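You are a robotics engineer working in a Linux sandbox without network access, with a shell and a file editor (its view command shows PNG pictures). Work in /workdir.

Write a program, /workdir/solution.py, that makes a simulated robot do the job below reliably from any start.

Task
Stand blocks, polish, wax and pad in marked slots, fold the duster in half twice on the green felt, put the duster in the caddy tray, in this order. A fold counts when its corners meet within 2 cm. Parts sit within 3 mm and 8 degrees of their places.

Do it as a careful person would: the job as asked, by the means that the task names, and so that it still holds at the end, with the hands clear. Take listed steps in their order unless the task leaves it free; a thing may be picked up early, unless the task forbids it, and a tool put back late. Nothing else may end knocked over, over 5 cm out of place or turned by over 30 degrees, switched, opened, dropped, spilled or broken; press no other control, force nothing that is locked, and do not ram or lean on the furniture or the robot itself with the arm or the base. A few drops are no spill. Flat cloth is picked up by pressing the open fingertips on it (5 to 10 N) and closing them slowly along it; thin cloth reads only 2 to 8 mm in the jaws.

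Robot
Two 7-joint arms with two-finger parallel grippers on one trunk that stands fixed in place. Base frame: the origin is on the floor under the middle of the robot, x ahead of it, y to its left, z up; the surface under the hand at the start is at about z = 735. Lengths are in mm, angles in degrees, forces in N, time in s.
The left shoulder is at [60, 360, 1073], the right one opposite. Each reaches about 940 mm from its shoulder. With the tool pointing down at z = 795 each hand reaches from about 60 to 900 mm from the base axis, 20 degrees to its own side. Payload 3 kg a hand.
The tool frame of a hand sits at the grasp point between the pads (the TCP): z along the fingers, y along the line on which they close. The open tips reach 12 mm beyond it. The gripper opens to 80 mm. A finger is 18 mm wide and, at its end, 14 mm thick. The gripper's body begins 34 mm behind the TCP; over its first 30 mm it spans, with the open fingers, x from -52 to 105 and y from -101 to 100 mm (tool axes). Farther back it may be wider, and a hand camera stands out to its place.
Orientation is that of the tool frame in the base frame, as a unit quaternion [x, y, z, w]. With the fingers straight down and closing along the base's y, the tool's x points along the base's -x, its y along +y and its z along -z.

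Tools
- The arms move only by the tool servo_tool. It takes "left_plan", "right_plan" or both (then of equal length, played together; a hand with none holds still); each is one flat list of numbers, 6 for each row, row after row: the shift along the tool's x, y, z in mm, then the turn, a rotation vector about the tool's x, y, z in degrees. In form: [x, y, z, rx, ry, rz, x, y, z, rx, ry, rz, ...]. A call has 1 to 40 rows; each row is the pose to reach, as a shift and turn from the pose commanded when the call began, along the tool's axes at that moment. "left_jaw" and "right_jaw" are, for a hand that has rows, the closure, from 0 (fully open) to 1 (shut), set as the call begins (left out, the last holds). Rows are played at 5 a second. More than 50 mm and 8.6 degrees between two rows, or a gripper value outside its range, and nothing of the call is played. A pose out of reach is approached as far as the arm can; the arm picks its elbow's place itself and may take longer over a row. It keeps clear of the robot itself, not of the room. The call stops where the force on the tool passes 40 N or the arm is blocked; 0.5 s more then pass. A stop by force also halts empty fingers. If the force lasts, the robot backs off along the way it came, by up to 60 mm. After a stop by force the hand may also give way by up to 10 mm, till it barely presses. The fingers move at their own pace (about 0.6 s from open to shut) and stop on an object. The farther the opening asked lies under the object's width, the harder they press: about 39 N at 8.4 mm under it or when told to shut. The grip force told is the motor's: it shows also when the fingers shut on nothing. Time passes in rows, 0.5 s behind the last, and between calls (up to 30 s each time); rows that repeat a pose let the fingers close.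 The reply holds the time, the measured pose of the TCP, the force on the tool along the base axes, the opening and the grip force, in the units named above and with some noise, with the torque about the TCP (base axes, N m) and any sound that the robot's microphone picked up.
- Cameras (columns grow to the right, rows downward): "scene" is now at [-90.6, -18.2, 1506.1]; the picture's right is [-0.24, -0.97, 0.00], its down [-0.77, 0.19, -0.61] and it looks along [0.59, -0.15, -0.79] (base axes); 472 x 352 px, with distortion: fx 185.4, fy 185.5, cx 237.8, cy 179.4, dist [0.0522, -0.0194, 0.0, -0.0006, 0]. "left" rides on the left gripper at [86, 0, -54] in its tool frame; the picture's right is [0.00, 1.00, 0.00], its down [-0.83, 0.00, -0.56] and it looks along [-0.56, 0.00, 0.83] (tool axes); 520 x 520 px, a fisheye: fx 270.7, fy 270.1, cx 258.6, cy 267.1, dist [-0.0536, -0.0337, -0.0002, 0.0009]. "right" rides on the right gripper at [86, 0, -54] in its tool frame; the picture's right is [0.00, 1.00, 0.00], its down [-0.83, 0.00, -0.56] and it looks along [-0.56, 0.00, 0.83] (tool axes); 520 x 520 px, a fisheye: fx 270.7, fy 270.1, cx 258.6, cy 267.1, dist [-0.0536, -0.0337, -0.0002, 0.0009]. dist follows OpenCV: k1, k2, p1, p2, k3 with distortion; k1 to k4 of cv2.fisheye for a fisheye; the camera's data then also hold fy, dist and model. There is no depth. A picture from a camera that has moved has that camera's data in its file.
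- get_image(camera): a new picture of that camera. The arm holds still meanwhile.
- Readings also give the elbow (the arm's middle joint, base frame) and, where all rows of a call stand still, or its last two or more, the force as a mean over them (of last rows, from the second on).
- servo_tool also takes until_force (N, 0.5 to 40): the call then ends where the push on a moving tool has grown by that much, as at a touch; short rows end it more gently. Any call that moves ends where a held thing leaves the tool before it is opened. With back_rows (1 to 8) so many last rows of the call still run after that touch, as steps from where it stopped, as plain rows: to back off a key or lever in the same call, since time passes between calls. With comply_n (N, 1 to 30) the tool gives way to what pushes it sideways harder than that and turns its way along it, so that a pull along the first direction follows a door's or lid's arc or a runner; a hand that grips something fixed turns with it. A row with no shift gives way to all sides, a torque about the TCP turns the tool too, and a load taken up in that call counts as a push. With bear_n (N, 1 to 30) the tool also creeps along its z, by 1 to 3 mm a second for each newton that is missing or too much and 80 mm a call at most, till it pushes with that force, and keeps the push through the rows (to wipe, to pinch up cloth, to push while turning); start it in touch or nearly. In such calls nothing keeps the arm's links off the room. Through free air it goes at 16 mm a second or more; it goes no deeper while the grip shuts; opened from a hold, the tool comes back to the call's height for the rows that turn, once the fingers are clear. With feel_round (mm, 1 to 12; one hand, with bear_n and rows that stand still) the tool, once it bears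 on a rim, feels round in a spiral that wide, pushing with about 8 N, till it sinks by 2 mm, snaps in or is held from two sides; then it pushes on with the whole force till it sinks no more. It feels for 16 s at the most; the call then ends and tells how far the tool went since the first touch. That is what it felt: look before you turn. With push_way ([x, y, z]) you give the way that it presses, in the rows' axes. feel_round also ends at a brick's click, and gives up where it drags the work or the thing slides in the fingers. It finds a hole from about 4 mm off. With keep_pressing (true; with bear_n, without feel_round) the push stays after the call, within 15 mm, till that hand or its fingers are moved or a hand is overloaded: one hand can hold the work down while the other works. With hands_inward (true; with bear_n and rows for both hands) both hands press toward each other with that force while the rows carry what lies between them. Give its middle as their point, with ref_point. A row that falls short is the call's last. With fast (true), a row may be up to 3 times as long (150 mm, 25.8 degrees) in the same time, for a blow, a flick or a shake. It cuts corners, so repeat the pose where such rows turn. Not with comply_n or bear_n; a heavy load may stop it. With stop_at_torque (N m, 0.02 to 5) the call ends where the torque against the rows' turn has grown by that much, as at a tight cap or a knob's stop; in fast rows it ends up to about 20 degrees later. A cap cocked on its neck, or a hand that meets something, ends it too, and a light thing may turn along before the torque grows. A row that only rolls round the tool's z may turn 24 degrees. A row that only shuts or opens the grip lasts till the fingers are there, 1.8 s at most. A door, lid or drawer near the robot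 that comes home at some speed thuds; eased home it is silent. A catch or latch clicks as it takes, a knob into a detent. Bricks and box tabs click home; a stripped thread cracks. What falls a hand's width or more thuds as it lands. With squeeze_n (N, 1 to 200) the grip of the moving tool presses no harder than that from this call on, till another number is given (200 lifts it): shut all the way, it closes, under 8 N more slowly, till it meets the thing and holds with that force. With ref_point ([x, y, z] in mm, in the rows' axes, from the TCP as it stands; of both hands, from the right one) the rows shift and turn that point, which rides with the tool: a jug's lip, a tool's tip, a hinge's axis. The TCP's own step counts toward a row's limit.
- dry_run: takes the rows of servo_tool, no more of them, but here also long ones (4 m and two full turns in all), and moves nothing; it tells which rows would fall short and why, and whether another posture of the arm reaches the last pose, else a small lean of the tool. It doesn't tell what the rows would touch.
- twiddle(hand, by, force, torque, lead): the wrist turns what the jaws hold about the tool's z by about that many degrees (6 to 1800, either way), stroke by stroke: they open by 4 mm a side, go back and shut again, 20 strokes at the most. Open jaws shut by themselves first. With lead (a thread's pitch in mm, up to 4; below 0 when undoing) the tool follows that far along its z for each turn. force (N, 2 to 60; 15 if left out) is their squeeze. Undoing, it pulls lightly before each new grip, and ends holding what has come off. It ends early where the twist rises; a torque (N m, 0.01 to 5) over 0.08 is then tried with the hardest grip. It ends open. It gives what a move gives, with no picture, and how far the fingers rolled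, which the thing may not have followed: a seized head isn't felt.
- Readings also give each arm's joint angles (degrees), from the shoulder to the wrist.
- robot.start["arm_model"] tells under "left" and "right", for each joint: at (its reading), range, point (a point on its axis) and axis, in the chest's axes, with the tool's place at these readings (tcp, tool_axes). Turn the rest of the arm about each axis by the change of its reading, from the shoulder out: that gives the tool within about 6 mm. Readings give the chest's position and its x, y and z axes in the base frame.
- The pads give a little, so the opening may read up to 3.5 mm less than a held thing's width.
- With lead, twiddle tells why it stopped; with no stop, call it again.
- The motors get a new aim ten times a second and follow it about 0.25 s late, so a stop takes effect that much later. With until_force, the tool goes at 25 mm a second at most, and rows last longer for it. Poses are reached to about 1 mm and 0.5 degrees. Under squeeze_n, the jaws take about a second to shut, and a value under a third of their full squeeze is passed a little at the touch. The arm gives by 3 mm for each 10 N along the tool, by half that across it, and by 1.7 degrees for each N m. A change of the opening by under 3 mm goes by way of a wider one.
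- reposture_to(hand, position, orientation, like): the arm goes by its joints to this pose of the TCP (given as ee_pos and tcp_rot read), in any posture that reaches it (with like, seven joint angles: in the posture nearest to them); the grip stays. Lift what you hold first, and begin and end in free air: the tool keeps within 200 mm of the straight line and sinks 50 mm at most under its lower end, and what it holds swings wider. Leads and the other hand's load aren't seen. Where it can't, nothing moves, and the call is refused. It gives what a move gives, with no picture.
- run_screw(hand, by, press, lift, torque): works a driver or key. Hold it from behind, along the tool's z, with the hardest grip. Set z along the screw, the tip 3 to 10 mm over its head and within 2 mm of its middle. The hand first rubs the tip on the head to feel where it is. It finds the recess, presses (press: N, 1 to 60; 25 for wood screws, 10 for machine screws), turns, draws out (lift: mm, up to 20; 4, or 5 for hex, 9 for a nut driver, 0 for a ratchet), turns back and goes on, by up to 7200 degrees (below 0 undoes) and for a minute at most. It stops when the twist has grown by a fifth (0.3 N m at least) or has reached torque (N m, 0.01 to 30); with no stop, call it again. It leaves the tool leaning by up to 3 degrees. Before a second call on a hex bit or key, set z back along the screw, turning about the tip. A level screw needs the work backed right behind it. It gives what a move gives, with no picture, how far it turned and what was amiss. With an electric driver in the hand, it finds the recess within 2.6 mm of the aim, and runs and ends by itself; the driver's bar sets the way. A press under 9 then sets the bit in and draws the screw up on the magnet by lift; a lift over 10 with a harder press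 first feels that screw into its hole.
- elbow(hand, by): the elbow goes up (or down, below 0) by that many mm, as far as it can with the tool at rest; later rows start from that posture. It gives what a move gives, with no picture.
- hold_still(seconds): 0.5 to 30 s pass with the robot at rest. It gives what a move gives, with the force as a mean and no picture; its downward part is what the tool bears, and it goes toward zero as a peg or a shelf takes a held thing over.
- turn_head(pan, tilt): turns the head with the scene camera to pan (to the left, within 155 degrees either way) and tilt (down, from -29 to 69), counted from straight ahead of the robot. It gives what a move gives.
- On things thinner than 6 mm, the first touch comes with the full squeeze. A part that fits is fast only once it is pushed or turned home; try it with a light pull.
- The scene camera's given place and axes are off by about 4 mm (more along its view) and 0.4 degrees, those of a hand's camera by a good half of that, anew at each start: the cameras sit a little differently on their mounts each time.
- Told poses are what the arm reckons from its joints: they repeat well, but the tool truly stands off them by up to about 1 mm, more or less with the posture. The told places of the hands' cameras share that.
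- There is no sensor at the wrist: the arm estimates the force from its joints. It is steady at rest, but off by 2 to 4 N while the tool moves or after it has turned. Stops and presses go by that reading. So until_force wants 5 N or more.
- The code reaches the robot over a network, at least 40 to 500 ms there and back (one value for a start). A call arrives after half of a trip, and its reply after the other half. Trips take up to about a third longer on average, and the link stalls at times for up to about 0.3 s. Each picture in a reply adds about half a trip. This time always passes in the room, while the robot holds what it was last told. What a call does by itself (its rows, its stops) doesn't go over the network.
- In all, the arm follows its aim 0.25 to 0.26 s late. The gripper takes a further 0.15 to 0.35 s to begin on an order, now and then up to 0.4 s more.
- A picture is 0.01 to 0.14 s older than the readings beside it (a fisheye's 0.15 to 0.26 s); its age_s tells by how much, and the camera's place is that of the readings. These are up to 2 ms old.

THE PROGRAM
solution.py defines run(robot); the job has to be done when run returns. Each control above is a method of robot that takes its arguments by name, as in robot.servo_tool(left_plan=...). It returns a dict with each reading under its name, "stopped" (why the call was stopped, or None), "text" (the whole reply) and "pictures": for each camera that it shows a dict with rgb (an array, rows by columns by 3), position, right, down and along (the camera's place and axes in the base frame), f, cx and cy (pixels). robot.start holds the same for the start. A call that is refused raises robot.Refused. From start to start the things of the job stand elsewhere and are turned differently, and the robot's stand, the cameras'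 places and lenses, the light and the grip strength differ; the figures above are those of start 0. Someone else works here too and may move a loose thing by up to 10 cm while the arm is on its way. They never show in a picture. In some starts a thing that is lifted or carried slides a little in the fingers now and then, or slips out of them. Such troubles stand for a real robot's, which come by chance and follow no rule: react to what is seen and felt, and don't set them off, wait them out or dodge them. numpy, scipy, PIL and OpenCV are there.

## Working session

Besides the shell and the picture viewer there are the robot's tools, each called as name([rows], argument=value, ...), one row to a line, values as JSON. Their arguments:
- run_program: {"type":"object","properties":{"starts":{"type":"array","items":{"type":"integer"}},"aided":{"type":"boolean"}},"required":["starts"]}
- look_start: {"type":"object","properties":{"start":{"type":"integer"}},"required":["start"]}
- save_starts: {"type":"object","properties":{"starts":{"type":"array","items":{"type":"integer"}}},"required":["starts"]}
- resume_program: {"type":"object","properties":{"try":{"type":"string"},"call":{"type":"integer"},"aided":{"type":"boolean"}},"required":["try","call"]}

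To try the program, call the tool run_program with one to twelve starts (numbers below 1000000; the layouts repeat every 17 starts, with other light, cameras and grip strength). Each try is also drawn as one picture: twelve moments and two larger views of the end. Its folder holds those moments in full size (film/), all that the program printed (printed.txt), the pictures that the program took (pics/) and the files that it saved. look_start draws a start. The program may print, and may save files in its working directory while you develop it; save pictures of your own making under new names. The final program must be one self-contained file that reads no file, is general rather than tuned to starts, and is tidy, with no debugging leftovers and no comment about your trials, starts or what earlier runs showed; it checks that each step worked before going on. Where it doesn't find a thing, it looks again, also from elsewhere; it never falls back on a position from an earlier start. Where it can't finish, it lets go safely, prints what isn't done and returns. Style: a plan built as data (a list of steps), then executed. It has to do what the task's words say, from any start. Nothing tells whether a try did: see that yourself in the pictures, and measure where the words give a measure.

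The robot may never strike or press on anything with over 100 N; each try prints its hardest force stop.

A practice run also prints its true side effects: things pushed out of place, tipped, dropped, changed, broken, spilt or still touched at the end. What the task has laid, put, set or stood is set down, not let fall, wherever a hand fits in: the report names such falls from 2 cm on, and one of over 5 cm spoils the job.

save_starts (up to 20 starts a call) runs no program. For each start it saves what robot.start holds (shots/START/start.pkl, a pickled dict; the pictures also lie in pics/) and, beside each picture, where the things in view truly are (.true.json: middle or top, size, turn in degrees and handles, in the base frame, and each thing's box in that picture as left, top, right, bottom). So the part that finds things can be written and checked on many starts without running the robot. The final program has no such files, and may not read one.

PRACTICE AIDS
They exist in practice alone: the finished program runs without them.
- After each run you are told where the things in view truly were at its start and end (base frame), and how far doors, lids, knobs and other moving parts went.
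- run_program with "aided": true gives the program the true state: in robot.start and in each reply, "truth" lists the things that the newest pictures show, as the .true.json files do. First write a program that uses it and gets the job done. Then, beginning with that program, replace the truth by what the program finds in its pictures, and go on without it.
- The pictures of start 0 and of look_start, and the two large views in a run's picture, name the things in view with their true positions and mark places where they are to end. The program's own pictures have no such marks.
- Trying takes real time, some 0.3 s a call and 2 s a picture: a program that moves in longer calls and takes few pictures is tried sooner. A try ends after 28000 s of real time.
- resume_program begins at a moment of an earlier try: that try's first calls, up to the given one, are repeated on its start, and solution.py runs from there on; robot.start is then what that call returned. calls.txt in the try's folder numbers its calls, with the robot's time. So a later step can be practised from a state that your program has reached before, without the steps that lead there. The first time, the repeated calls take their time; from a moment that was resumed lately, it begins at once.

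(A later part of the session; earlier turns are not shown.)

View /tmp/m_scene0.png

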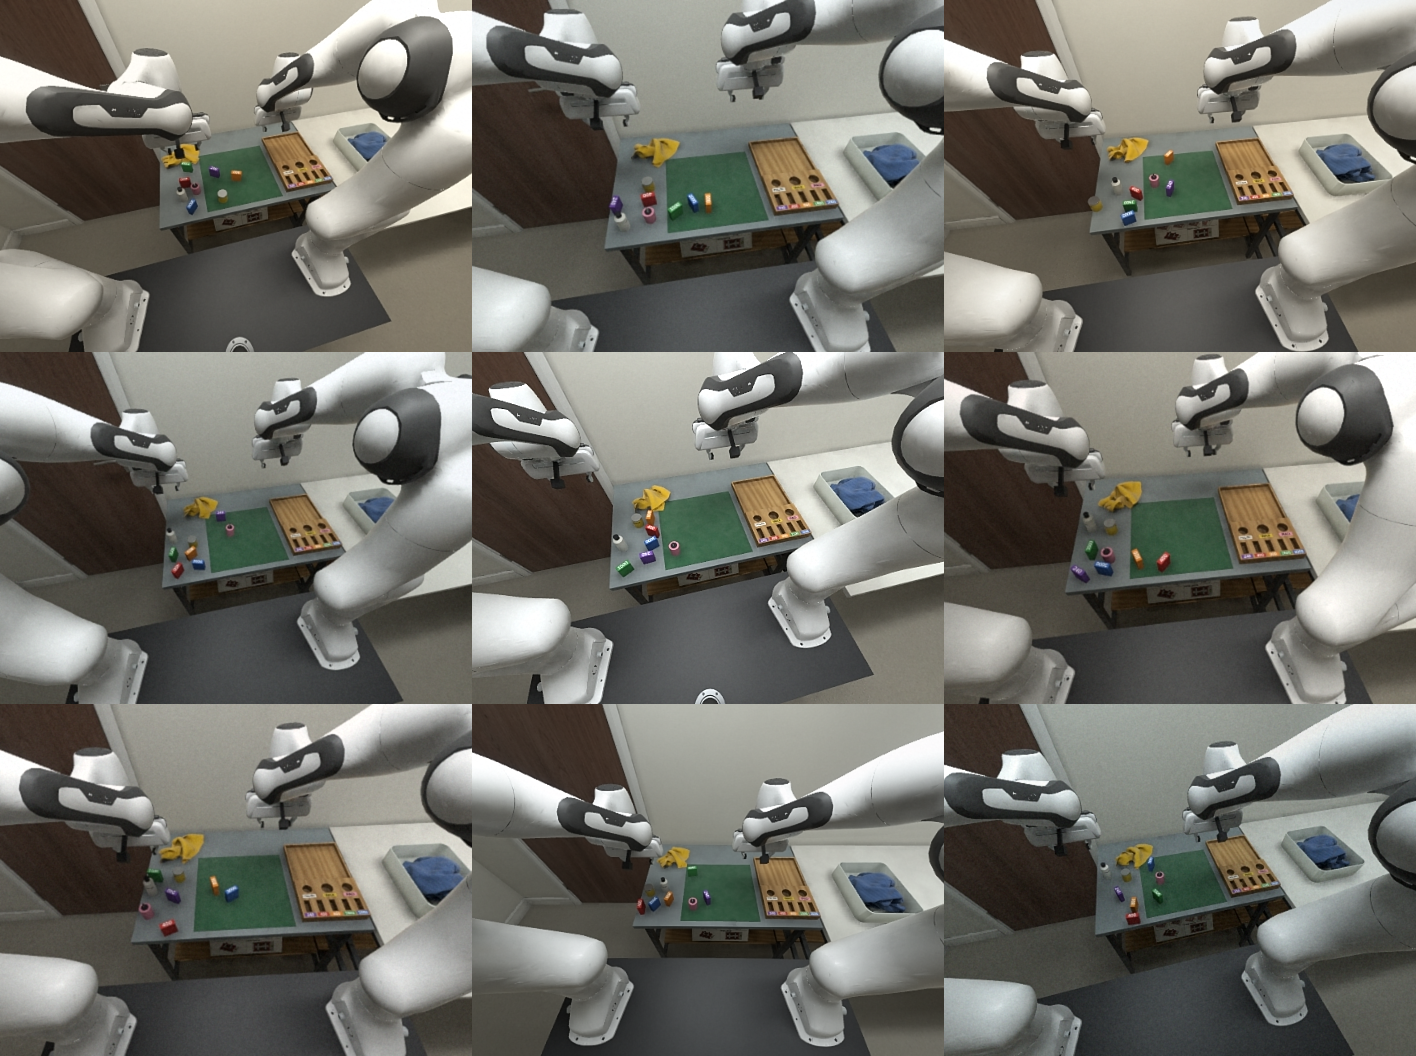

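View /tmp/m_left0.png

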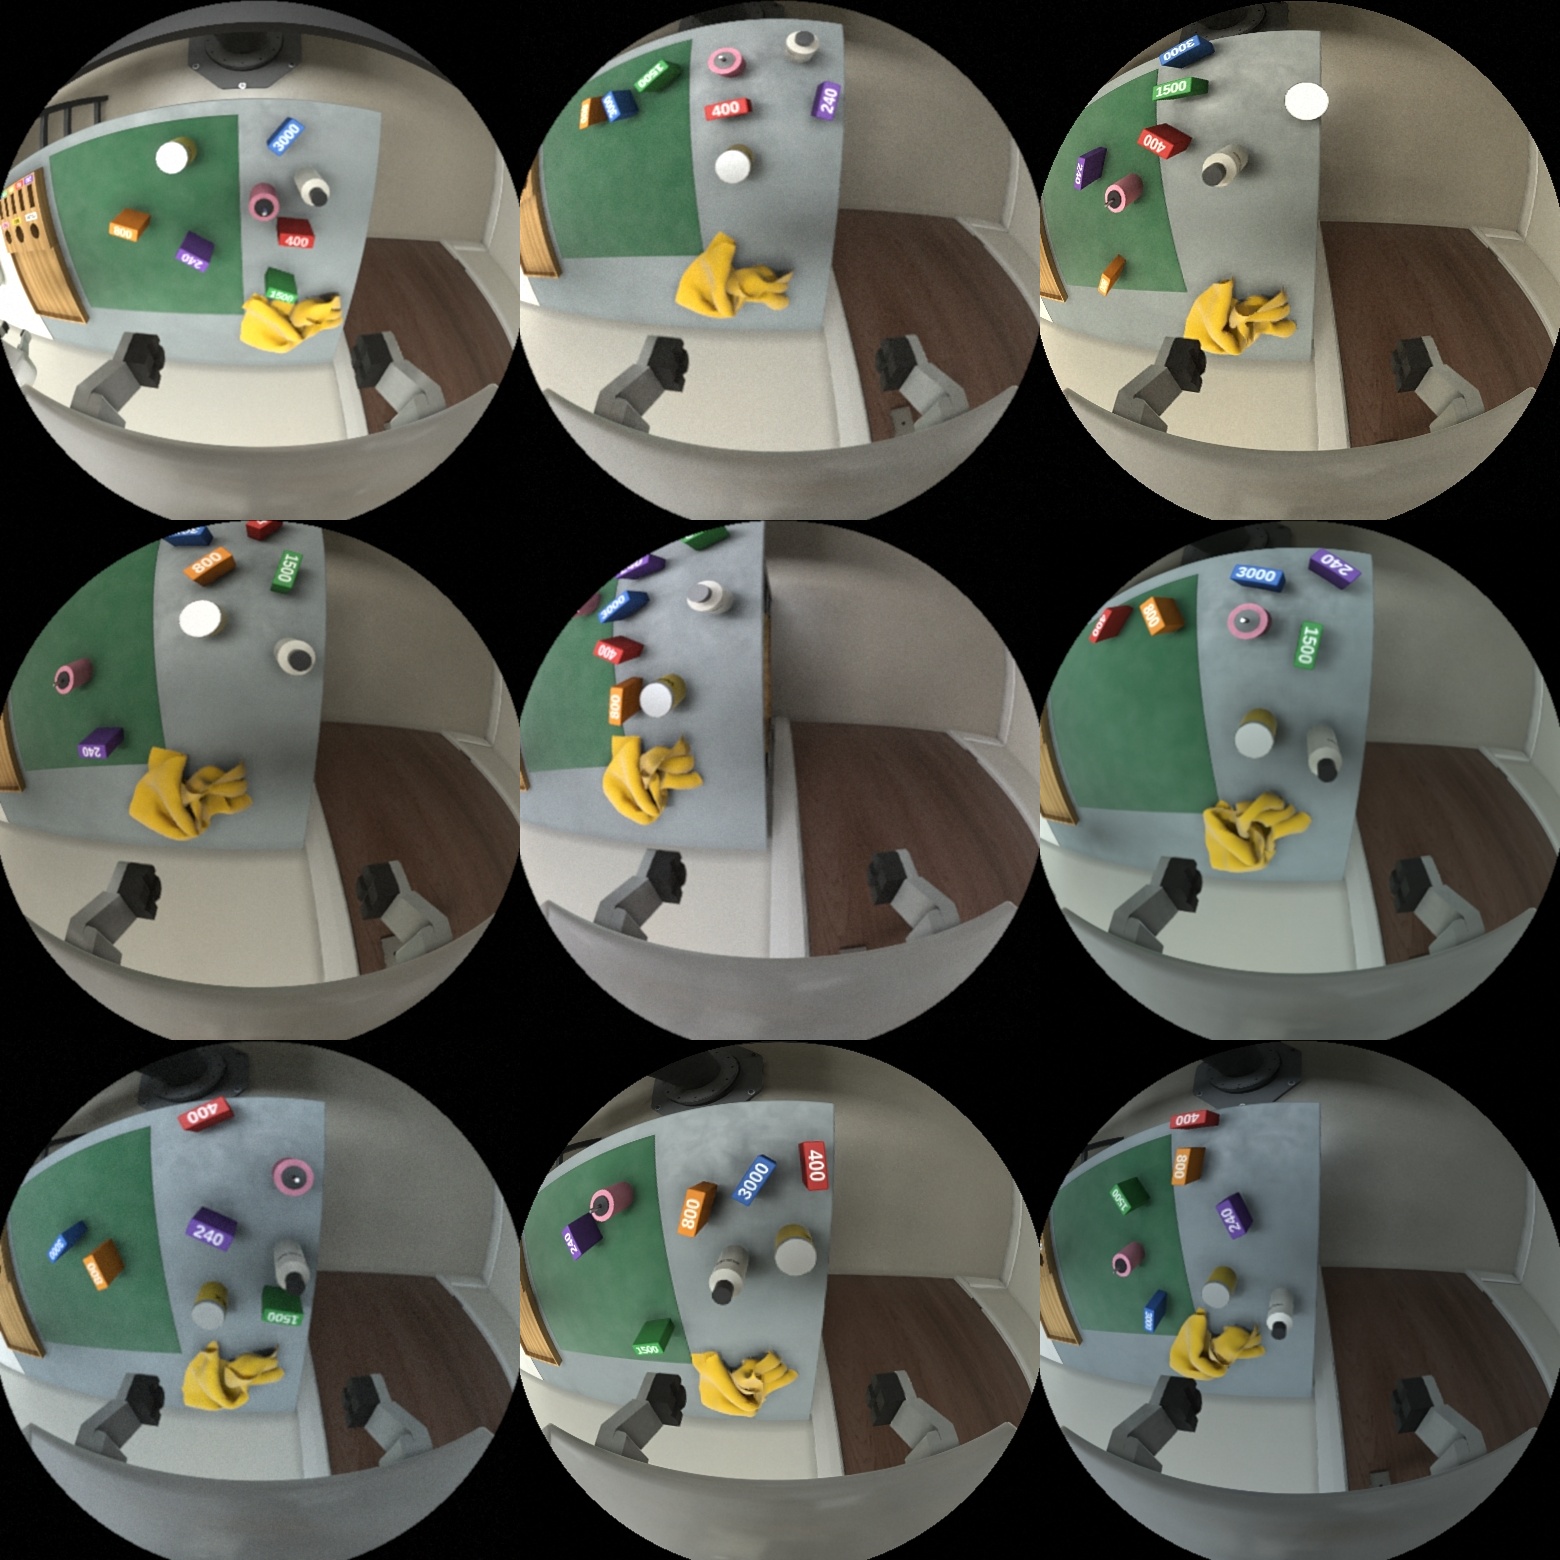

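View /tmp/m_right0.png

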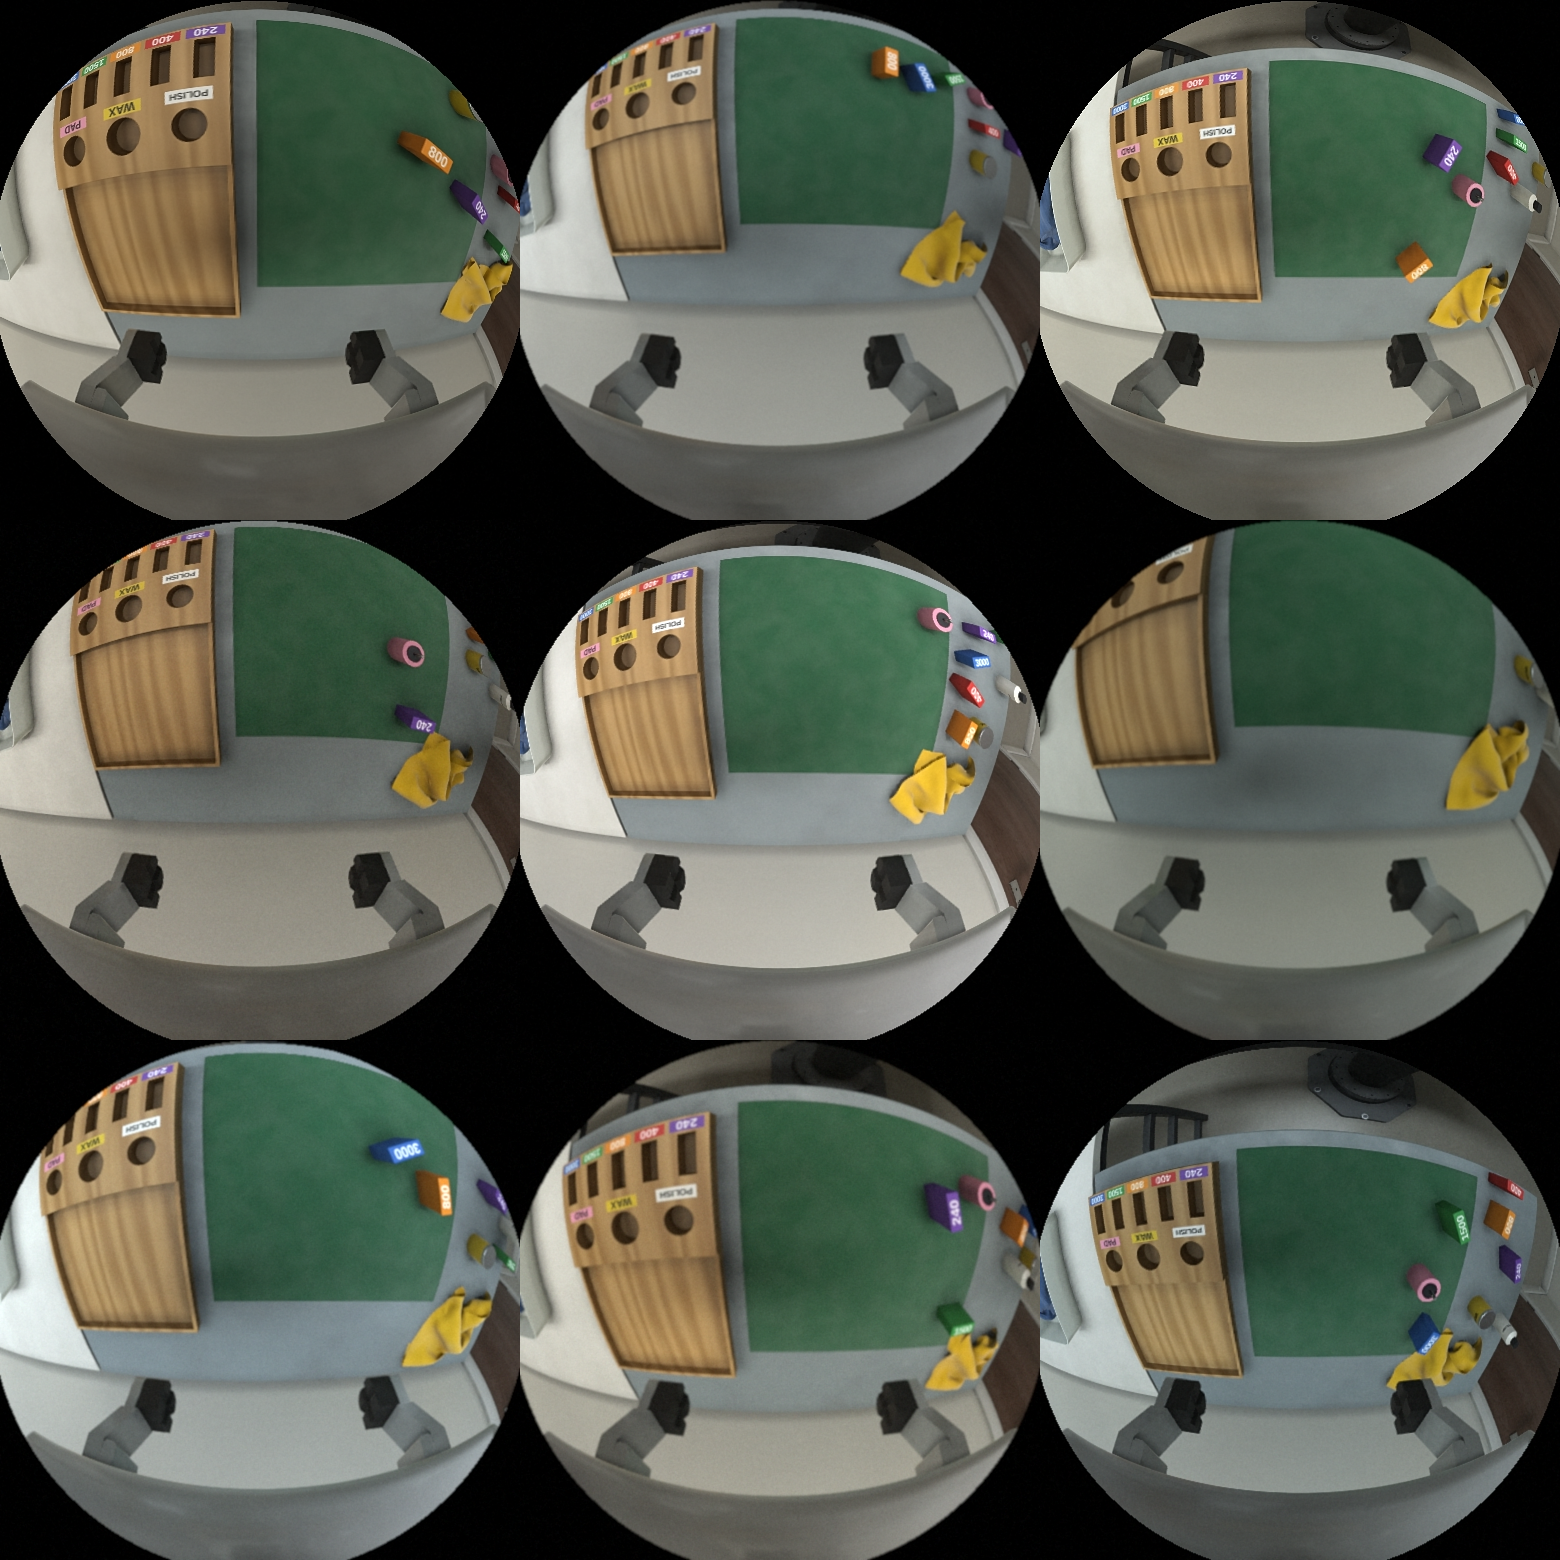

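```bash
mkdir -p /workdir/dev && cd /workdir/dev && cat > base0.py <<'EOF'
import time
import numpy as np
import cv2
from scipy.spatial.transform import Rotation as Rot

DOWN = np.array([[-1., 0, 0], [0, 1, 0], [0, 0, -1]])
def rotz(d): return Rot.from_euler('z', d, degrees=True).as_matrix()
def roty(d): return Rot.from_euler('y', d, degrees=True).as_matrix()
def rotx(d): return Rot.from_euler('x', d, degrees=True).as_matrix()
def tool(yaw=0., pitch=0., roll=0.):
    return rotz(yaw) @ DOWN @ roty(pitch) @ rotx(roll)
CAM = np.array([86., 0, -54])

class Rig:
    def __init__(s, robot):
        s.r = robot; s.last = robot.start; s.n = 0; s.truth = robot.start.get('truth')
    def note(s, rep):
        s.last = {**s.last, **rep}
        if rep.get('truth'): s.truth = rep['truth']
        return rep
    def pos(s, h): return np.array(s.last[h + '_ee_pos'], float)
    def rot(s, h): return Rot.from_quat(s.last[h + '_tcp_rot']).as_matrix()
    def force(s, h): return np.array(s.last[h + '_contact_force'], float)
    def width(s, h): return s.last[h + '_width']
    def play(s, paths, jaws=None, **kw):
        n = len(next(iter(paths.values())))
        for i in range(0, n, 40):
            a = dict(kw)
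            for h, path in paths.items():
                p0, R0 = s.pos(h), s.rot(h)
                a[h + '_plan'] = [float(v) for p, R in path[i:i + 40] for v in
                                  (*(R0.T @ (p - p0)), *Rot.from_matrix(R0.T @ R).as_rotvec(degrees=True))]
                if jaws and h in jaws: a[h + '_jaw'] = float(np.clip(1 - jaws[h] / 80, 0, 1))
            rep = s.note(s.r.servo_tool(**a))
            if rep['stopped']:
                print('  stopped:', rep['stopped']); break
        return rep
    def go(s, ways, step=40., turn=8., jaws=None, **kw):
        cur = {h: (s.pos(h), s.rot(h)) for h in ways}
        paths = {h: [] for h in ways}
        for k in range(len(next(iter(ways.values())))):
            n = 1; seg = {}
            for h in ways:
                p, R = ways[h][k]
                p = cur[h][0] if p is None else np.array(p, float)
                R = cur[h][1] if R is None else R
                rv = Rot.from_matrix(cur[h][1].T @ R).as_rotvec(degrees=True)
                n = max(n, int(np.ceil(np.linalg.norm(p - cur[h][0]) / step)), int(np.ceil(np.linalg.norm(rv) / turn)))
                seg[h] = (p, R, rv)
            for h, (p, R, rv) in seg.items():
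                for i in range(1, n + 1):
                    paths[h].append((cur[h][0] + (p - cur[h][0]) * i / n, cur[h][1] @ Rot.from_rotvec(rv * i / n, degrees=True).as_matrix()))
                cur[h] = (p, R)
        return s.play(paths, jaws, **kw)
    def move(s, h, p=None, R=None, jaw=None, **kw):
        return s.go({h: [(p, R)]}, jaws=None if jaw is None else {h: jaw}, **kw)
    def jaw(s, hs, w, rows=1, **kw):
        a = dict(kw)
        for h in ([hs] if isinstance(hs, str) else hs):
            a[h + '_plan'] = [0.] * 6 * rows; a[h + '_jaw'] = float(np.clip(1 - w / 80, 0, 1))
        return s.note(s.r.servo_tool(**a))
    def pic(s, c, tag=''):
        import pickle
        rep = s.note(s.r.get_image(camera=c))
        s.n += 1
        pickle.dump(rep, open('p%03d_%s_%s.pkl' % (s.n, c, tag), 'wb'))
        return rep['pictures'][c]
    def view(s, h, c, yaw=0., pitch=34.2):
        R = tool(yaw, pitch)
        return s.move(h, np.array(c, float) - R @ CAM, R)
    def thing(s, name):
        t = s.truth
        t = t['things'] if isinstance(t, dict) else t
        return next((x for x in t if x['name'] == name), None)
    def show(s, h, tag=''):
        print(tag, 't', s.last['time'], h, s.pos(h), 'F', s.force(h), 'w', s.width(h), 'g', s.last[h + '_grip_force'], 'q', s.last[h + '_joint angles'], 'wall %.1f' % (time.time() - T0))
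T0 = time.time()
EOF
cat > e1.py <<'EOF'
def run(robot):
    g = Rig(robot)
    print(robot.start.keys()); print(robot.start.get('truth'))
    rep = g.view('right', (420, -486, 980)); print(rep.keys(), rep['pictures'].keys(), rep['text'], rep.get('truth'))
    g.show('right'); g.pic('right', 'caddy'); g.show('right'); print(g.last['text'])
    g.view('right', (420, -486, 900)); g.show('right'); g.pic('right', 'caddy')
    g.view('right', (542, -486, 1020)); g.show('right'); g.pic('right', 'caddy')
    g.move('right', (420, -486, 900), tool(90)); g.show('right'); g.pic('right', 'caddy')
    g.view('left', (700, 128, 950)); g.show('left'); g.pic('left', 'duster')
    g.move('left', (700, 128, 880), tool()); g.show('left'); g.pic('left', 'duster')
    g.view('left', (450, 80, 1000)); g.show('left'); g.pic('left', 'parts')
    g.move('left', (400, 100, 860), tool()); g.show('left'); g.pic('left', 'parts')
    g.move('left', (360, -54, 850), tool()); g.show('left'); g.pic('left', 'parts')
    g.move('left', (500, 0, 950), tool()); g.show('left')
    g.move('right', (500, -200, 1000), tool(90, -50)); g.show('right'); g.pic('right', 'hand')
    g.move('left', (500, 0, 950), tool(90)); g.show('left'); g.pic('right', 'hand')
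    g.move('left', (500, 300, 1000), tool(0)); g.show('left')
    g.move('right', (500, -200, 1000), tool(90)); g.show('right')
    for p in [(600, 270, 790), (500, 250, 790), (300, 250, 790)]:
        d = g.rot('right').T @ (np.array(p) - g.pos('right'))
        rep = robot.dry_run(right_plan=[*map(float, d), 0, 0, 0]); print({k: v for k, v in rep.items()})
    g.pic('scene')
EOF
cat base0.py e1.py > ../solution.py
```

```text
(no output)
```

run_program(starts=[0], aided=true)

```text
start 0: the program ran to its end; ended at 34 s after 29 calls; force stops 0; side effects: none; picture: runs/003_start0/film.png
truly, at the start (base frame, mm): purple sanding block middle [532.0, -40.0, 767.0], turned 147.0 degrees; red sanding block middle [501.0, 110.0, 765.0], turned -5.0 degrees; orange sanding block middle [480.0, -145.0, 767.0], turned -20.0 degrees; green sanding block middle [601.0, 94.0, 765.0], turned -21.0 degrees; blue sanding block middle [357.0, 90.0, 765.0], turned 53.0 degrees; polish bottle middle [425.0, 128.0, 782.0], turned 83.0 degrees; wax tin middle [379.0, -54.0, 764.0], turned 166.0 degrees; buffing pad middle [454.0, 64.0, 773.0], turned -90.0 degrees; duster middle [707.0, 128.0, 750.0], its own corners [[655.0, 195.0, 736.0], [723.0, 233.0, 741.0], [724.0, 43.0, 736.0], [643.0, 49.0, 736.0]], 29% lying open; green felt top [514.0, -156.0, 737.0], turned 90.0 degrees; caddy tray top [626.0, -486.0, 741.0], turned -90.0 degrees; finishing caddy middle [542.0, -486.0, 752.0], turned -90.0 degrees
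truly, at the end (base frame, mm): purple sanding block middle [532.0, -40.0, 767.0], turned 147.0 degrees; red sanding block middle [501.0, 110.0, 765.0], turned -5.0 degrees; orange sanding block middle [480.0, -145.0, 767.0], turned -20.0 degrees; green sanding block middle [601.0, 94.0, 765.0], turned -21.0 degrees; blue sanding block middle [357.0, 90.0, 765.0], turned 53.0 degrees; polish bottle middle [425.0, 128.0, 782.0], turned 83.0 degrees; wax tin middle [379.0, -54.0, 764.0], turned 166.0 degrees; buffing pad middle [454.0, 64.0, 773.0], turned -90.0 degrees; duster middle [707.0, 128.0, 750.0], its own corners [[655.0, 195.0, 736.0], [723.0, 233.0, 741.0], [724.0, 43.0, 736.0], [643.0, 49.0, 736.0]], 29% lying open; green felt top [514.0, -156.0, 737.0], turned 90.0 degrees; caddy tray top [626.0, -486.0, 741.0], turned -90.0 degrees; finishing caddy middle [542.0, -486.0, 752.0], turned -90.0 degrees; door lever middle [922.0, 412.0, 1021.0], turned to -0.0 degrees (shut 0.0, open 40.0)
truly, parts that move: door lever turns from 0 (shut) to 40 (open) degrees: -0 at the start, -0 to -0 on the way, -0 at the end
'yaw': -90.0}, {'name': 'finishing caddy', 'centre': [542.0, -486.0, 752.0], 'size': [240.0, 396.0, 34.0], 'yaw': -90.0, 'tilt': 0, 'foot_top_z': [735.0, 769.0]}, {'name': 'door lever', 'centre': [922.0, 412.0, 1021.0], 'handles': [[844.0, 442.0, 1022.0]], 'moves': 'turns', 'axis': [-1.0, 0.0, 0.0], 'pivot': [902.0, 372.0, 1020.0], 'now': -0.0, 'shut_open': [0.0, 40.0]}], 'pictures': {}}
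{'stopped': None, 'text': 'every row is in reach', 'every row is in reach': '', 'truth': [{'name': 'purple sanding block', 'centre': [532.0, -40.0, 767.0], 'size': [20.0, 50.0, 60.0], 'yaw': 147.0, 'tilt': 0, 'foot_top_z': [737.0, 797.0]}, {'name': 'red sanding block', 'centre': [501.0, 110.0, 765.0], 'size': [20.0, 50.0, 60.0], 'yaw': -5.0, 'tilt': 0, 'foot_top_z': [735.0, 795.0]}, {'name': 'orange sanding block', 'centre': [480.0, -145.0, 767.0], 'size': [20.0, 50.0, 60.0], 'yaw': -20.0, 'tilt': 0, 'foot_top_z': [737.0, 797.0]}, {'name': 'green sanding block', 'centre': [601.0, 94.0, 765.0], 'size': [20.0, 50.0, 60.0], 'yaw': -21.0, 'tilt': 0, 'foot_top_z': [735.0, 795.0]}, {'name': 'blue sanding block', 'centre': [357.0, 90.0, 765.0], 'size': [20.0, 50.0, 60.0], 'yaw': 53.0, 'tilt': 0, 'foot_top_z': [735.0, 795.0]}, {'name': 'polish bottle', 'centre': [425.0, 128.0, 782.0], 'size': [36.0, 36.0, 94.0], 'yaw': 83.0, 'tilt': 0, 'foot_top_z': [735.0, 829.0]}, {'name': 'wax tin', 'centre': [379.0, -54.0, 764.0], 'size': [44.0, 44.0, 54.0], 'yaw': 166.0, 'tilt': 0, 'foot_top_z': [737.0, 791.0]}, {'name': 'buffing pad', 'centre': [454.0, 64.0, 773.0], 'size': [40.0, 40.0, 76.0], 'yaw': -90.0, 'tilt': 0, 'foot_top_z': [735.0, 811.0]}, {'name': 'duster', 'centre': [707.0, 128.0, 750.0], 'corners': [[634.0, 201.0, 759.0], [660.0, 33.0, 742.0], [777.0, 24.0, 736.0], [723.0, 233.0, 741.0]], 'top_z': 791.0, 'own_corners': [[655.0, 195.0, 736.0], [723.0, 233.0, 741.0], [724.0, 43.0, 736.0], [643.0, 49.0, 736.0]], 'lies_open': 0.29}, {'name': 'green felt', 'top': [514.0, -156.0, 737.0], 'size': [370.0, 370.0], 'yaw': 90.0}, {'name': 'caddy tray', 'top': [626.0, -486.0, 741.0], 'size': [228.0, 216.0], 'yaw': -90.0}, {'name': 'finishing caddy', 'centre': [542.0, -486.0, 752.0], 'size':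 [240.0, 396.0, 34.0], 'yaw': -90.0, 'tilt': 0, 'foot_top_z': [735.0, 769.0]}, {'name': 'door lever', 'centre': [922.0, 412.0, 1021.0], 'handles': [[844.0, 442.0, 1022.0]], 'moves': 'turns', 'axis': [-1.0, 0.0, 0.0], 'pivot': [902.0, 372.0, 1020.0], 'now': -0.0, 'shut_open': [0.0, 40.0]}], 'pictures': {}}
```

```bash
cd /workdir/runs/003_start0; ls -la . pics film | head -80; cut -c1-330 printed.txt; cut -c1-200 calls.txt | head
```

```text
.:
total 10252
drwxr-xr-x 4 agent agent   4096 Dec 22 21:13 .
drwxr-xr-x 4 agent agent   4096 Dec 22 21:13 ..
-rw-r--r-- 1 agent agent    571 Jan  1  1970 calls.txt
drwxr-xr-x 2 agent agent   4096 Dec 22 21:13 film
-rw-r--r-- 1 agent agent 980527 Jan  1  1970 film.png
-rw-r--r-- 1 agent agent 814150 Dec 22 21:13 p001_right_caddy.pkl
-rw-r--r-- 1 agent agent 814150 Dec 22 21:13 p002_right_caddy.pkl
-rw-r--r-- 1 agent agent 814022 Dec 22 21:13 p003_right_caddy.pkl
-rw-r--r-- 1 agent agent 814150 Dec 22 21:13 p004_right_caddy.pkl
-rw-r--r-- 1 agent agent 814149 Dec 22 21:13 p005_left_duster.pkl
-rw-r--r-- 1 agent agent 814149 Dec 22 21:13 p006_left_duster.pkl
-rw-r--r-- 1 agent agent 814149 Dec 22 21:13 p007_left_parts.pkl
-rw-r--r-- 1 agent agent 814149 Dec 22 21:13 p008_left_parts.pkl
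-rw-r--r-- 1 agent agent 814149 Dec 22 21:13 p009_left_parts.pkl
-rw-r--r-- 1 agent agent 813643 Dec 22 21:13 p010_right_hand.pkl
-rw-r--r-- 1 agent agent 813643 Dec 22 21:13 p011_right_hand.pkl
-rw-r--r-- 1 agent agent 501120 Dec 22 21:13 p012_scene_.pkl
drwxr-xr-x 2 agent agent   4096 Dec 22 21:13 pics
-rw-r--r-- 1 agent agent  14661 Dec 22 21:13 printed.txt
-rw-r--r-- 1 agent agent   5312 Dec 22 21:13 solution.py

film:
total 2348
drwxr-xr-x 2 agent agent   4096 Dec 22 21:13 .
drwxr-xr-x 4 agent agent   4096 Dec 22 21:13 ..
-rw-r--r-- 1 agent agent 212812 Jan  1  1970 00_0s.png
-rw-r--r-- 1 agent agent 183122 Jan  1  1970 01_5s.png
-rw-r--r-- 1 agent agent 183122 Jan  1  1970 02_5s.png
-rw-r--r-- 1 agent agent 184993 Jan  1  1970 03_11s.png
-rw-r--r-- 1 agent agent 190047 Jan  1  1970 04_17s.png
-rw-r--r-- 1 agent agent 190047 Jan  1  1970 05_17s.png
-rw-r--r-- 1 agent agent 196538 Jan  1  1970 06_24s.png
-rw-r--r-- 1 agent agent 196538 Jan  1  1970 07_24s.png
-rw-r--r-- 1 agent agent 194914 Jan  1  1970 08_30s.png
-rw-r--r-- 1 agent agent 214281 Jan  1  1970 09_34s.png
-rw-r--r-- 1 agent agent 214281 Jan  1  1970 10_34s.png
-rw-r--r-- 1 agent agent 214077 Jan  1  1970 11_34s.png

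pics:
total 4688
drwxr-xr-x 2 agent agent   4096 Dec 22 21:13 .
drwxr-xr-x 4 agent agent   4096 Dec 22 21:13 ..
-rw-r--r-- 1 agent agent    270 Jan  1  1970 000_left.json
-rw-r--r-- 1 agent agent 355562 Jan  1  1970 000_left.png
-rw-r--r-- 1 agent agent    272 Jan  1  1970 000_right.json
-rw-r--r-- 1 agent agent 310702 Jan  1  1970 000_right.png
-rw-r--r-- 1 agent agent    272 Jan  1  1970 000_scene.json
-rw-r--r-- 1 agent agent 217360 Jan  1  1970 000_scene.png
-rw-r--r-- 1 agent agent    265 Jan  1  1970 002_right.json
-rw-r--r-- 1 agent agent 314916 Jan  1  1970 002_right.png
-rw-r--r-- 1 agent agent    267 Jan  1  1970 004_right.json
-rw-r--r-- 1 agent agent 314282 Jan  1  1970 004_right.png
-rw-r--r-- 1 agent agent    266 Jan  1  1970 006_right.json
-rw-r--r-- 1 agent agent 317857 Jan  1  1970 006_right.png
-rw-r--r-- 1 agent agent    273 Jan  1  1970 009_right.json
-rw-r--r-- 1 agent agent 322915 Jan  1  1970 009_right.png
-rw-r--r-- 1 agent agent    272 Jan  1  1970 012_left.json
-rw-r--r-- 1 agent agent 345281 Jan  1  1970 012_left.png
-rw-r--r-- 1 agent agent    271 Jan  1  1970 014_left.json
-rw-r--r-- 1 agent agent 337206 Jan  1  1970 014_left.png
-rw-r--r-- 1 agent agent    263 Jan  1  1970 016_left.json
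-rw-r--r-- 1 agent agent 342024 Jan  1  1970 016_left.png
-rw-r--r-- 1 agent agent    271 Jan  1  1970 019_left.json
-rw-r--r-- 1 agent agent 344917 Jan  1  1970 019_left.png
-rw-r--r-- 1 agent agent    268 Jan  1  1970 021_left.json
-rw-r--r-- 1 agent agent 342225 Jan  1  1970 021_left.png
-rw-r--r-- 1 agent agent    272 Jan  1  1970 025_right.json
-rw-r--r-- 1 agent agent 307567 Jan  1  1970 025_right.png
-rw-r--r-- 1 agent agent    271 Jan  1  1970 027_right.json
-rw-r--r-- 1 agent agent 307914 Jan  1  1970 027_right.png
-rw-r--r-- 1 agent agent    273 Jan  1  1970 034_scene.json
-rw-r--r-- 1 agent agent 219297 Jan  1  1970 034_scene.png
dict_keys(['stopped', 'text', 'time', 'left_ee_pos', 'left_tcp_rot', 'left_contact_force', 'left_wrist_torque', 'left_width', 'left_grip_force', 'left_joint angles', 'left_elbow', 'right_ee_pos', 'right_tcp_rot', 'right_contact_force', 'right_wrist_torque', 'right_width', 'right_grip_force', 'right_joint angles', 'right_elbow', 
[{'name': 'purple sanding block', 'centre': [532.0, -40.0, 767.0], 'size': [20.0, 50.0, 60.0], 'yaw': 147.0, 'tilt': 0, 'foot_top_z': [737.0, 797.0]}, {'name': 'red sanding block', 'centre': [501.0, 110.0, 765.0], 'size': [20.0, 50.0, 60.0], 'yaw': -5.0, 'tilt': 0, 'foot_top_z': [735.0, 795.0]}, {'name': 'orange sanding block', 
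dict_keys(['stopped', 'text', 'time', 'left_ee_pos', 'left_tcp_rot', 'left_contact_force', 'left_wrist_torque', 'left_width', 'left_grip_force', 'left_joint angles', 'left_elbow', 'right_ee_pos', 'right_tcp_rot', 'right_contact_force', 'right_wrist_torque', 'right_width', 'right_grip_force', 'right_joint angles', 'right_elbow', 
left_ee_pos: [406.4, 57.1, 1065.9]
left_tcp_rot: [0.0, 1.0, 0.0, 0.0]
left_contact_force: [0.7, -0.2, -0.6]
left_wrist_torque: [0.08, 0.08, 0.02]
left_width: 80.0
left_grip_force: 0.1
left_joint angles: [31.6, -14.7, 9.1, 135.5, 2.7, 59.1, 39.1]
left_elbow: [52.0, 350.0, 1399.0]
right_ee_pos: [459.7, -487.0, 887.7]
right_tcp_rot: [0.002, 0.956, 0.002, -0.293]
right_contact_force: [2.1, 0.0, 0.2]
right_wrist_torque: [-0.23, 0.47, -0.34]
right_width: 80.0
right_grip_force: 0.0
right_joint angles: [-6.1, 14.2, -8.4, 128.0, -6.3, 71.2, -10.8]
right_elbow: [215.0, -389.1, 1358.8]
right joints allow a turn about the tool's z of: [130.0, -200.0]
chest position: [-0.4, 0.2, 1072.9]
chest axes: [[1.0, 0.0, 0.0002], [0.0, 1.0, -0.0002], [-0.0002, 0.0002, 1.0]]
head pan, tilt: [-13.9, 52.3] [{'name': 'purple sanding block', 'centre': [532.0, -40.0, 767.0], 'size': [20.0, 50.0, 60.0], 'yaw': 147.0, 'tilt': 0, 'foot_top_z': [737.0, 797.0]}, {'name': 'red sanding block', 'centre': [501.0, 110.0, 765.0], 'size': [20.0, 50.0, 60.0], 'yaw': -5.0, 'tilt': 0, 'foot_top_z': [735.0, 795.0]}, {'n
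 t 1.6 right [ 459.7 -487.   887.7] F [2.1 0.  0.2] w 80.0 g 0.0 q [-6.1, 14.2, -8.4, 128.0, -6.3, 71.2, -10.8] wall 1.0
 t 1.6 right [ 459.7 -487.   887.7] F [2.1 0.  0.2] w 80.0 g 0.0 q [-6.1, 14.2, -8.4, 128.0, -6.3, 71.2, -10.8] wall 1.9
taken
 t 3.0 right [ 461.3 -485.7  806.3] F [1.5 0.1 0.8] w 80.0 g 0.1 q [-6.4, 24.8, -7.7, 127.3, -5.7, 61.7, -10.5] wall 2.5
 t 4.9 right [ 583.3 -485.2  928.2] F [ 2.5 -0.3  0.1] w 80.0 g 0.1 q [-5.4, 28.2, -6.6, 98.9, -3.6, 86.4, -10.8] wall 4.0
 t 8.1 right [ 418.9 -486.8  899.1] F [ 1.2  0.9 -0.3] w 80.0 g 0.0 q [-10.4, -9.4, -9.7, 159.5, -3.6, 29.7, -107.3] wall 6.4
 t 11.4 left [711.2 122.3 874.8] F [ 0.7 -1.  -1.3] w 80.0 g 0.0 q [16.5, 71.2, 1.8, 31.1, 7.6, 107.5, 17.8] wall 9.6
 t 13.3 left [700.7 128.2 879.8] F [ 0.9  0.7 -0.9] w 80.0 g 0.0 q [24.1, 36.0, -4.9, 95.8, 3.9, 48.6, 17.7] wall 11.8
 t 15.3 left [489.7  79.9 907.8] F [0.7 0.  0.3] w 80.0 g 0.0 q [25.2, 23.4, 2.7, 110.1, 14.3, 77.1, 21.0] wall 13.6
 t 17.2 left [399.6 100.2 859.8] F [ 0.  -0.5 -0.9] w 80.0 g 0.0 q [33.8, 4.3, 3.5, 151.1, -0.3, 24.9, 37.4] wall 15.6
 t 18.8 left [360.  -54.5 850.4] F [-0.8 -0.2 -0.7] w 80.0 g 0.0 q [44.9, 16.2, 8.8, 135.0, -4.8, 29.1, 57.5] wall 17.6
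 t 20.7 left [5.010e+02 8.000e-01 9.504e+02] F [ 0.  -0.9 -0.8] w 80.0 g 0.1 q [33.9, 12.2, 5.3, 121.8, -1.0, 46.1, 39.7] wall 19.6
 t 23.7 right [ 500.6 -201.6 1000.7] F [-0.1 -0.1 -0.1] w 80.0 g 0.1 q [14.5, -6.2, -9.2, 142.7, 62.0, 58.6, -126.5] wall 20.9
 t 27.1 left [4.995e+02 2.000e-01 9.496e+02] F [0.8 0.1 0.2] w 80.0 g 0.0 q [83.1, 16.9, -45.1, 121.7, 16.2, 47.2, 118.4] wall 23.8
 t 30.4 left [ 500.9  299.4 1001.3] F [-0.2  0.2  0.2] w 80.0 g 0.3 q [69.0, -23.9, -60.0, 142.1, -25.8, 53.5, 27.0] wall 26.0
 t 33.1 right [ 498.9 -198.9 1000.6] F [ 0.9 -0.6 -0.7] w 80.0 g 0.0 q [12.2, -8.6, 7.9, 139.7, 1.7, 48.4, -70.8] wall 27.4
{'stopped': None, 'text': 'right hand would fall short: row 1 (row 1: the arm would meet the other arm; short by 94.0 mm and 0.0 degrees; no clear posture reaches the last pose from here)', 'right hand would fall short': 'row 1 (row 1: the arm would meet the other arm; short by 94.0 mm and 0.0 degrees; no clear posture reaches t
{'stopped': None, 'text': 'right hand would fall short: row 1 (row 1: the arm would meet the other arm; short by 110.0 mm and 0.0 degrees; no clear posture reaches the last pose from here; it does with the tool turned by [0.0, -30.0, 0.0] degrees about the base axes)', 'right hand would fall short': 'row 1 (row 1: the arm would 
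{'stopped': None, 'text': 'every row is in reach', 'every row is in reach': '', 'truth': [{'name': 'purple sanding block', 'centre': [532.0, -40.0, 767.0], 'size': [20.0, 50.0, 60.0], 'yaw': 147.0, 'tilt': 0, 'foot_top_z': [737.0, 797.0]}, {'name': 'red sanding block', 'centre': [501.0, 110.0, 765.0], 'size': [20.0, 50.0, 60.0],
1 1.6 s servo_tool
2 1.7 s get_image
3 3.0 s servo_tool
4 3.2 s get_image
5 4.9 s servo_tool
6 5.0 s get_image
7 8.1 s servo_tool
8 8.2 s get_image
9 11.4 s servo_tool
10 11.6 s get_image
```

```bash
cd /workdir/dev; cat > mont.py <<'EOF'
#!/usr/bin/env python3
"""mont.py out cols scale files..."""
import sys, pickle
from PIL import Image, ImageDraw
def load(f):
    if f.endswith('.pkl'):
        d = pickle.load(open(f, 'rb'))
        return Image.fromarray(next(iter(d['pictures'].values()))['rgb'])
    return Image.open(f).convert('RGB')
out, cols, sc, *fs = sys.argv[1:]
cols = int(cols); sc = float(sc)
ims = [load(f) for f in fs]
ims = [im.resize((int(im.width * sc), int(im.height * sc)), Image.LANCZOS) for im in ims]
w = max(i.width for i in ims); h = max(i.height for i in ims)
M = Image.new('RGB', (w * cols, h * ((len(ims) + cols - 1) // cols)))
for i, im in enumerate(ims):
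    ImageDraw.Draw(im).text((2, 2), fs[i].split('/')[-1][:-4], fill=(255, 80, 255))
    M.paste(im, (i % cols * w, i // cols * h))
M.save(out)
EOF
chmod +x mont.py; cd ../runs/003_start0; ../../dev/mont.py /tmp/a.png 3 1 p00[1245689]*.pkl p01[01]*.pkl
```

```text
(no output)
```

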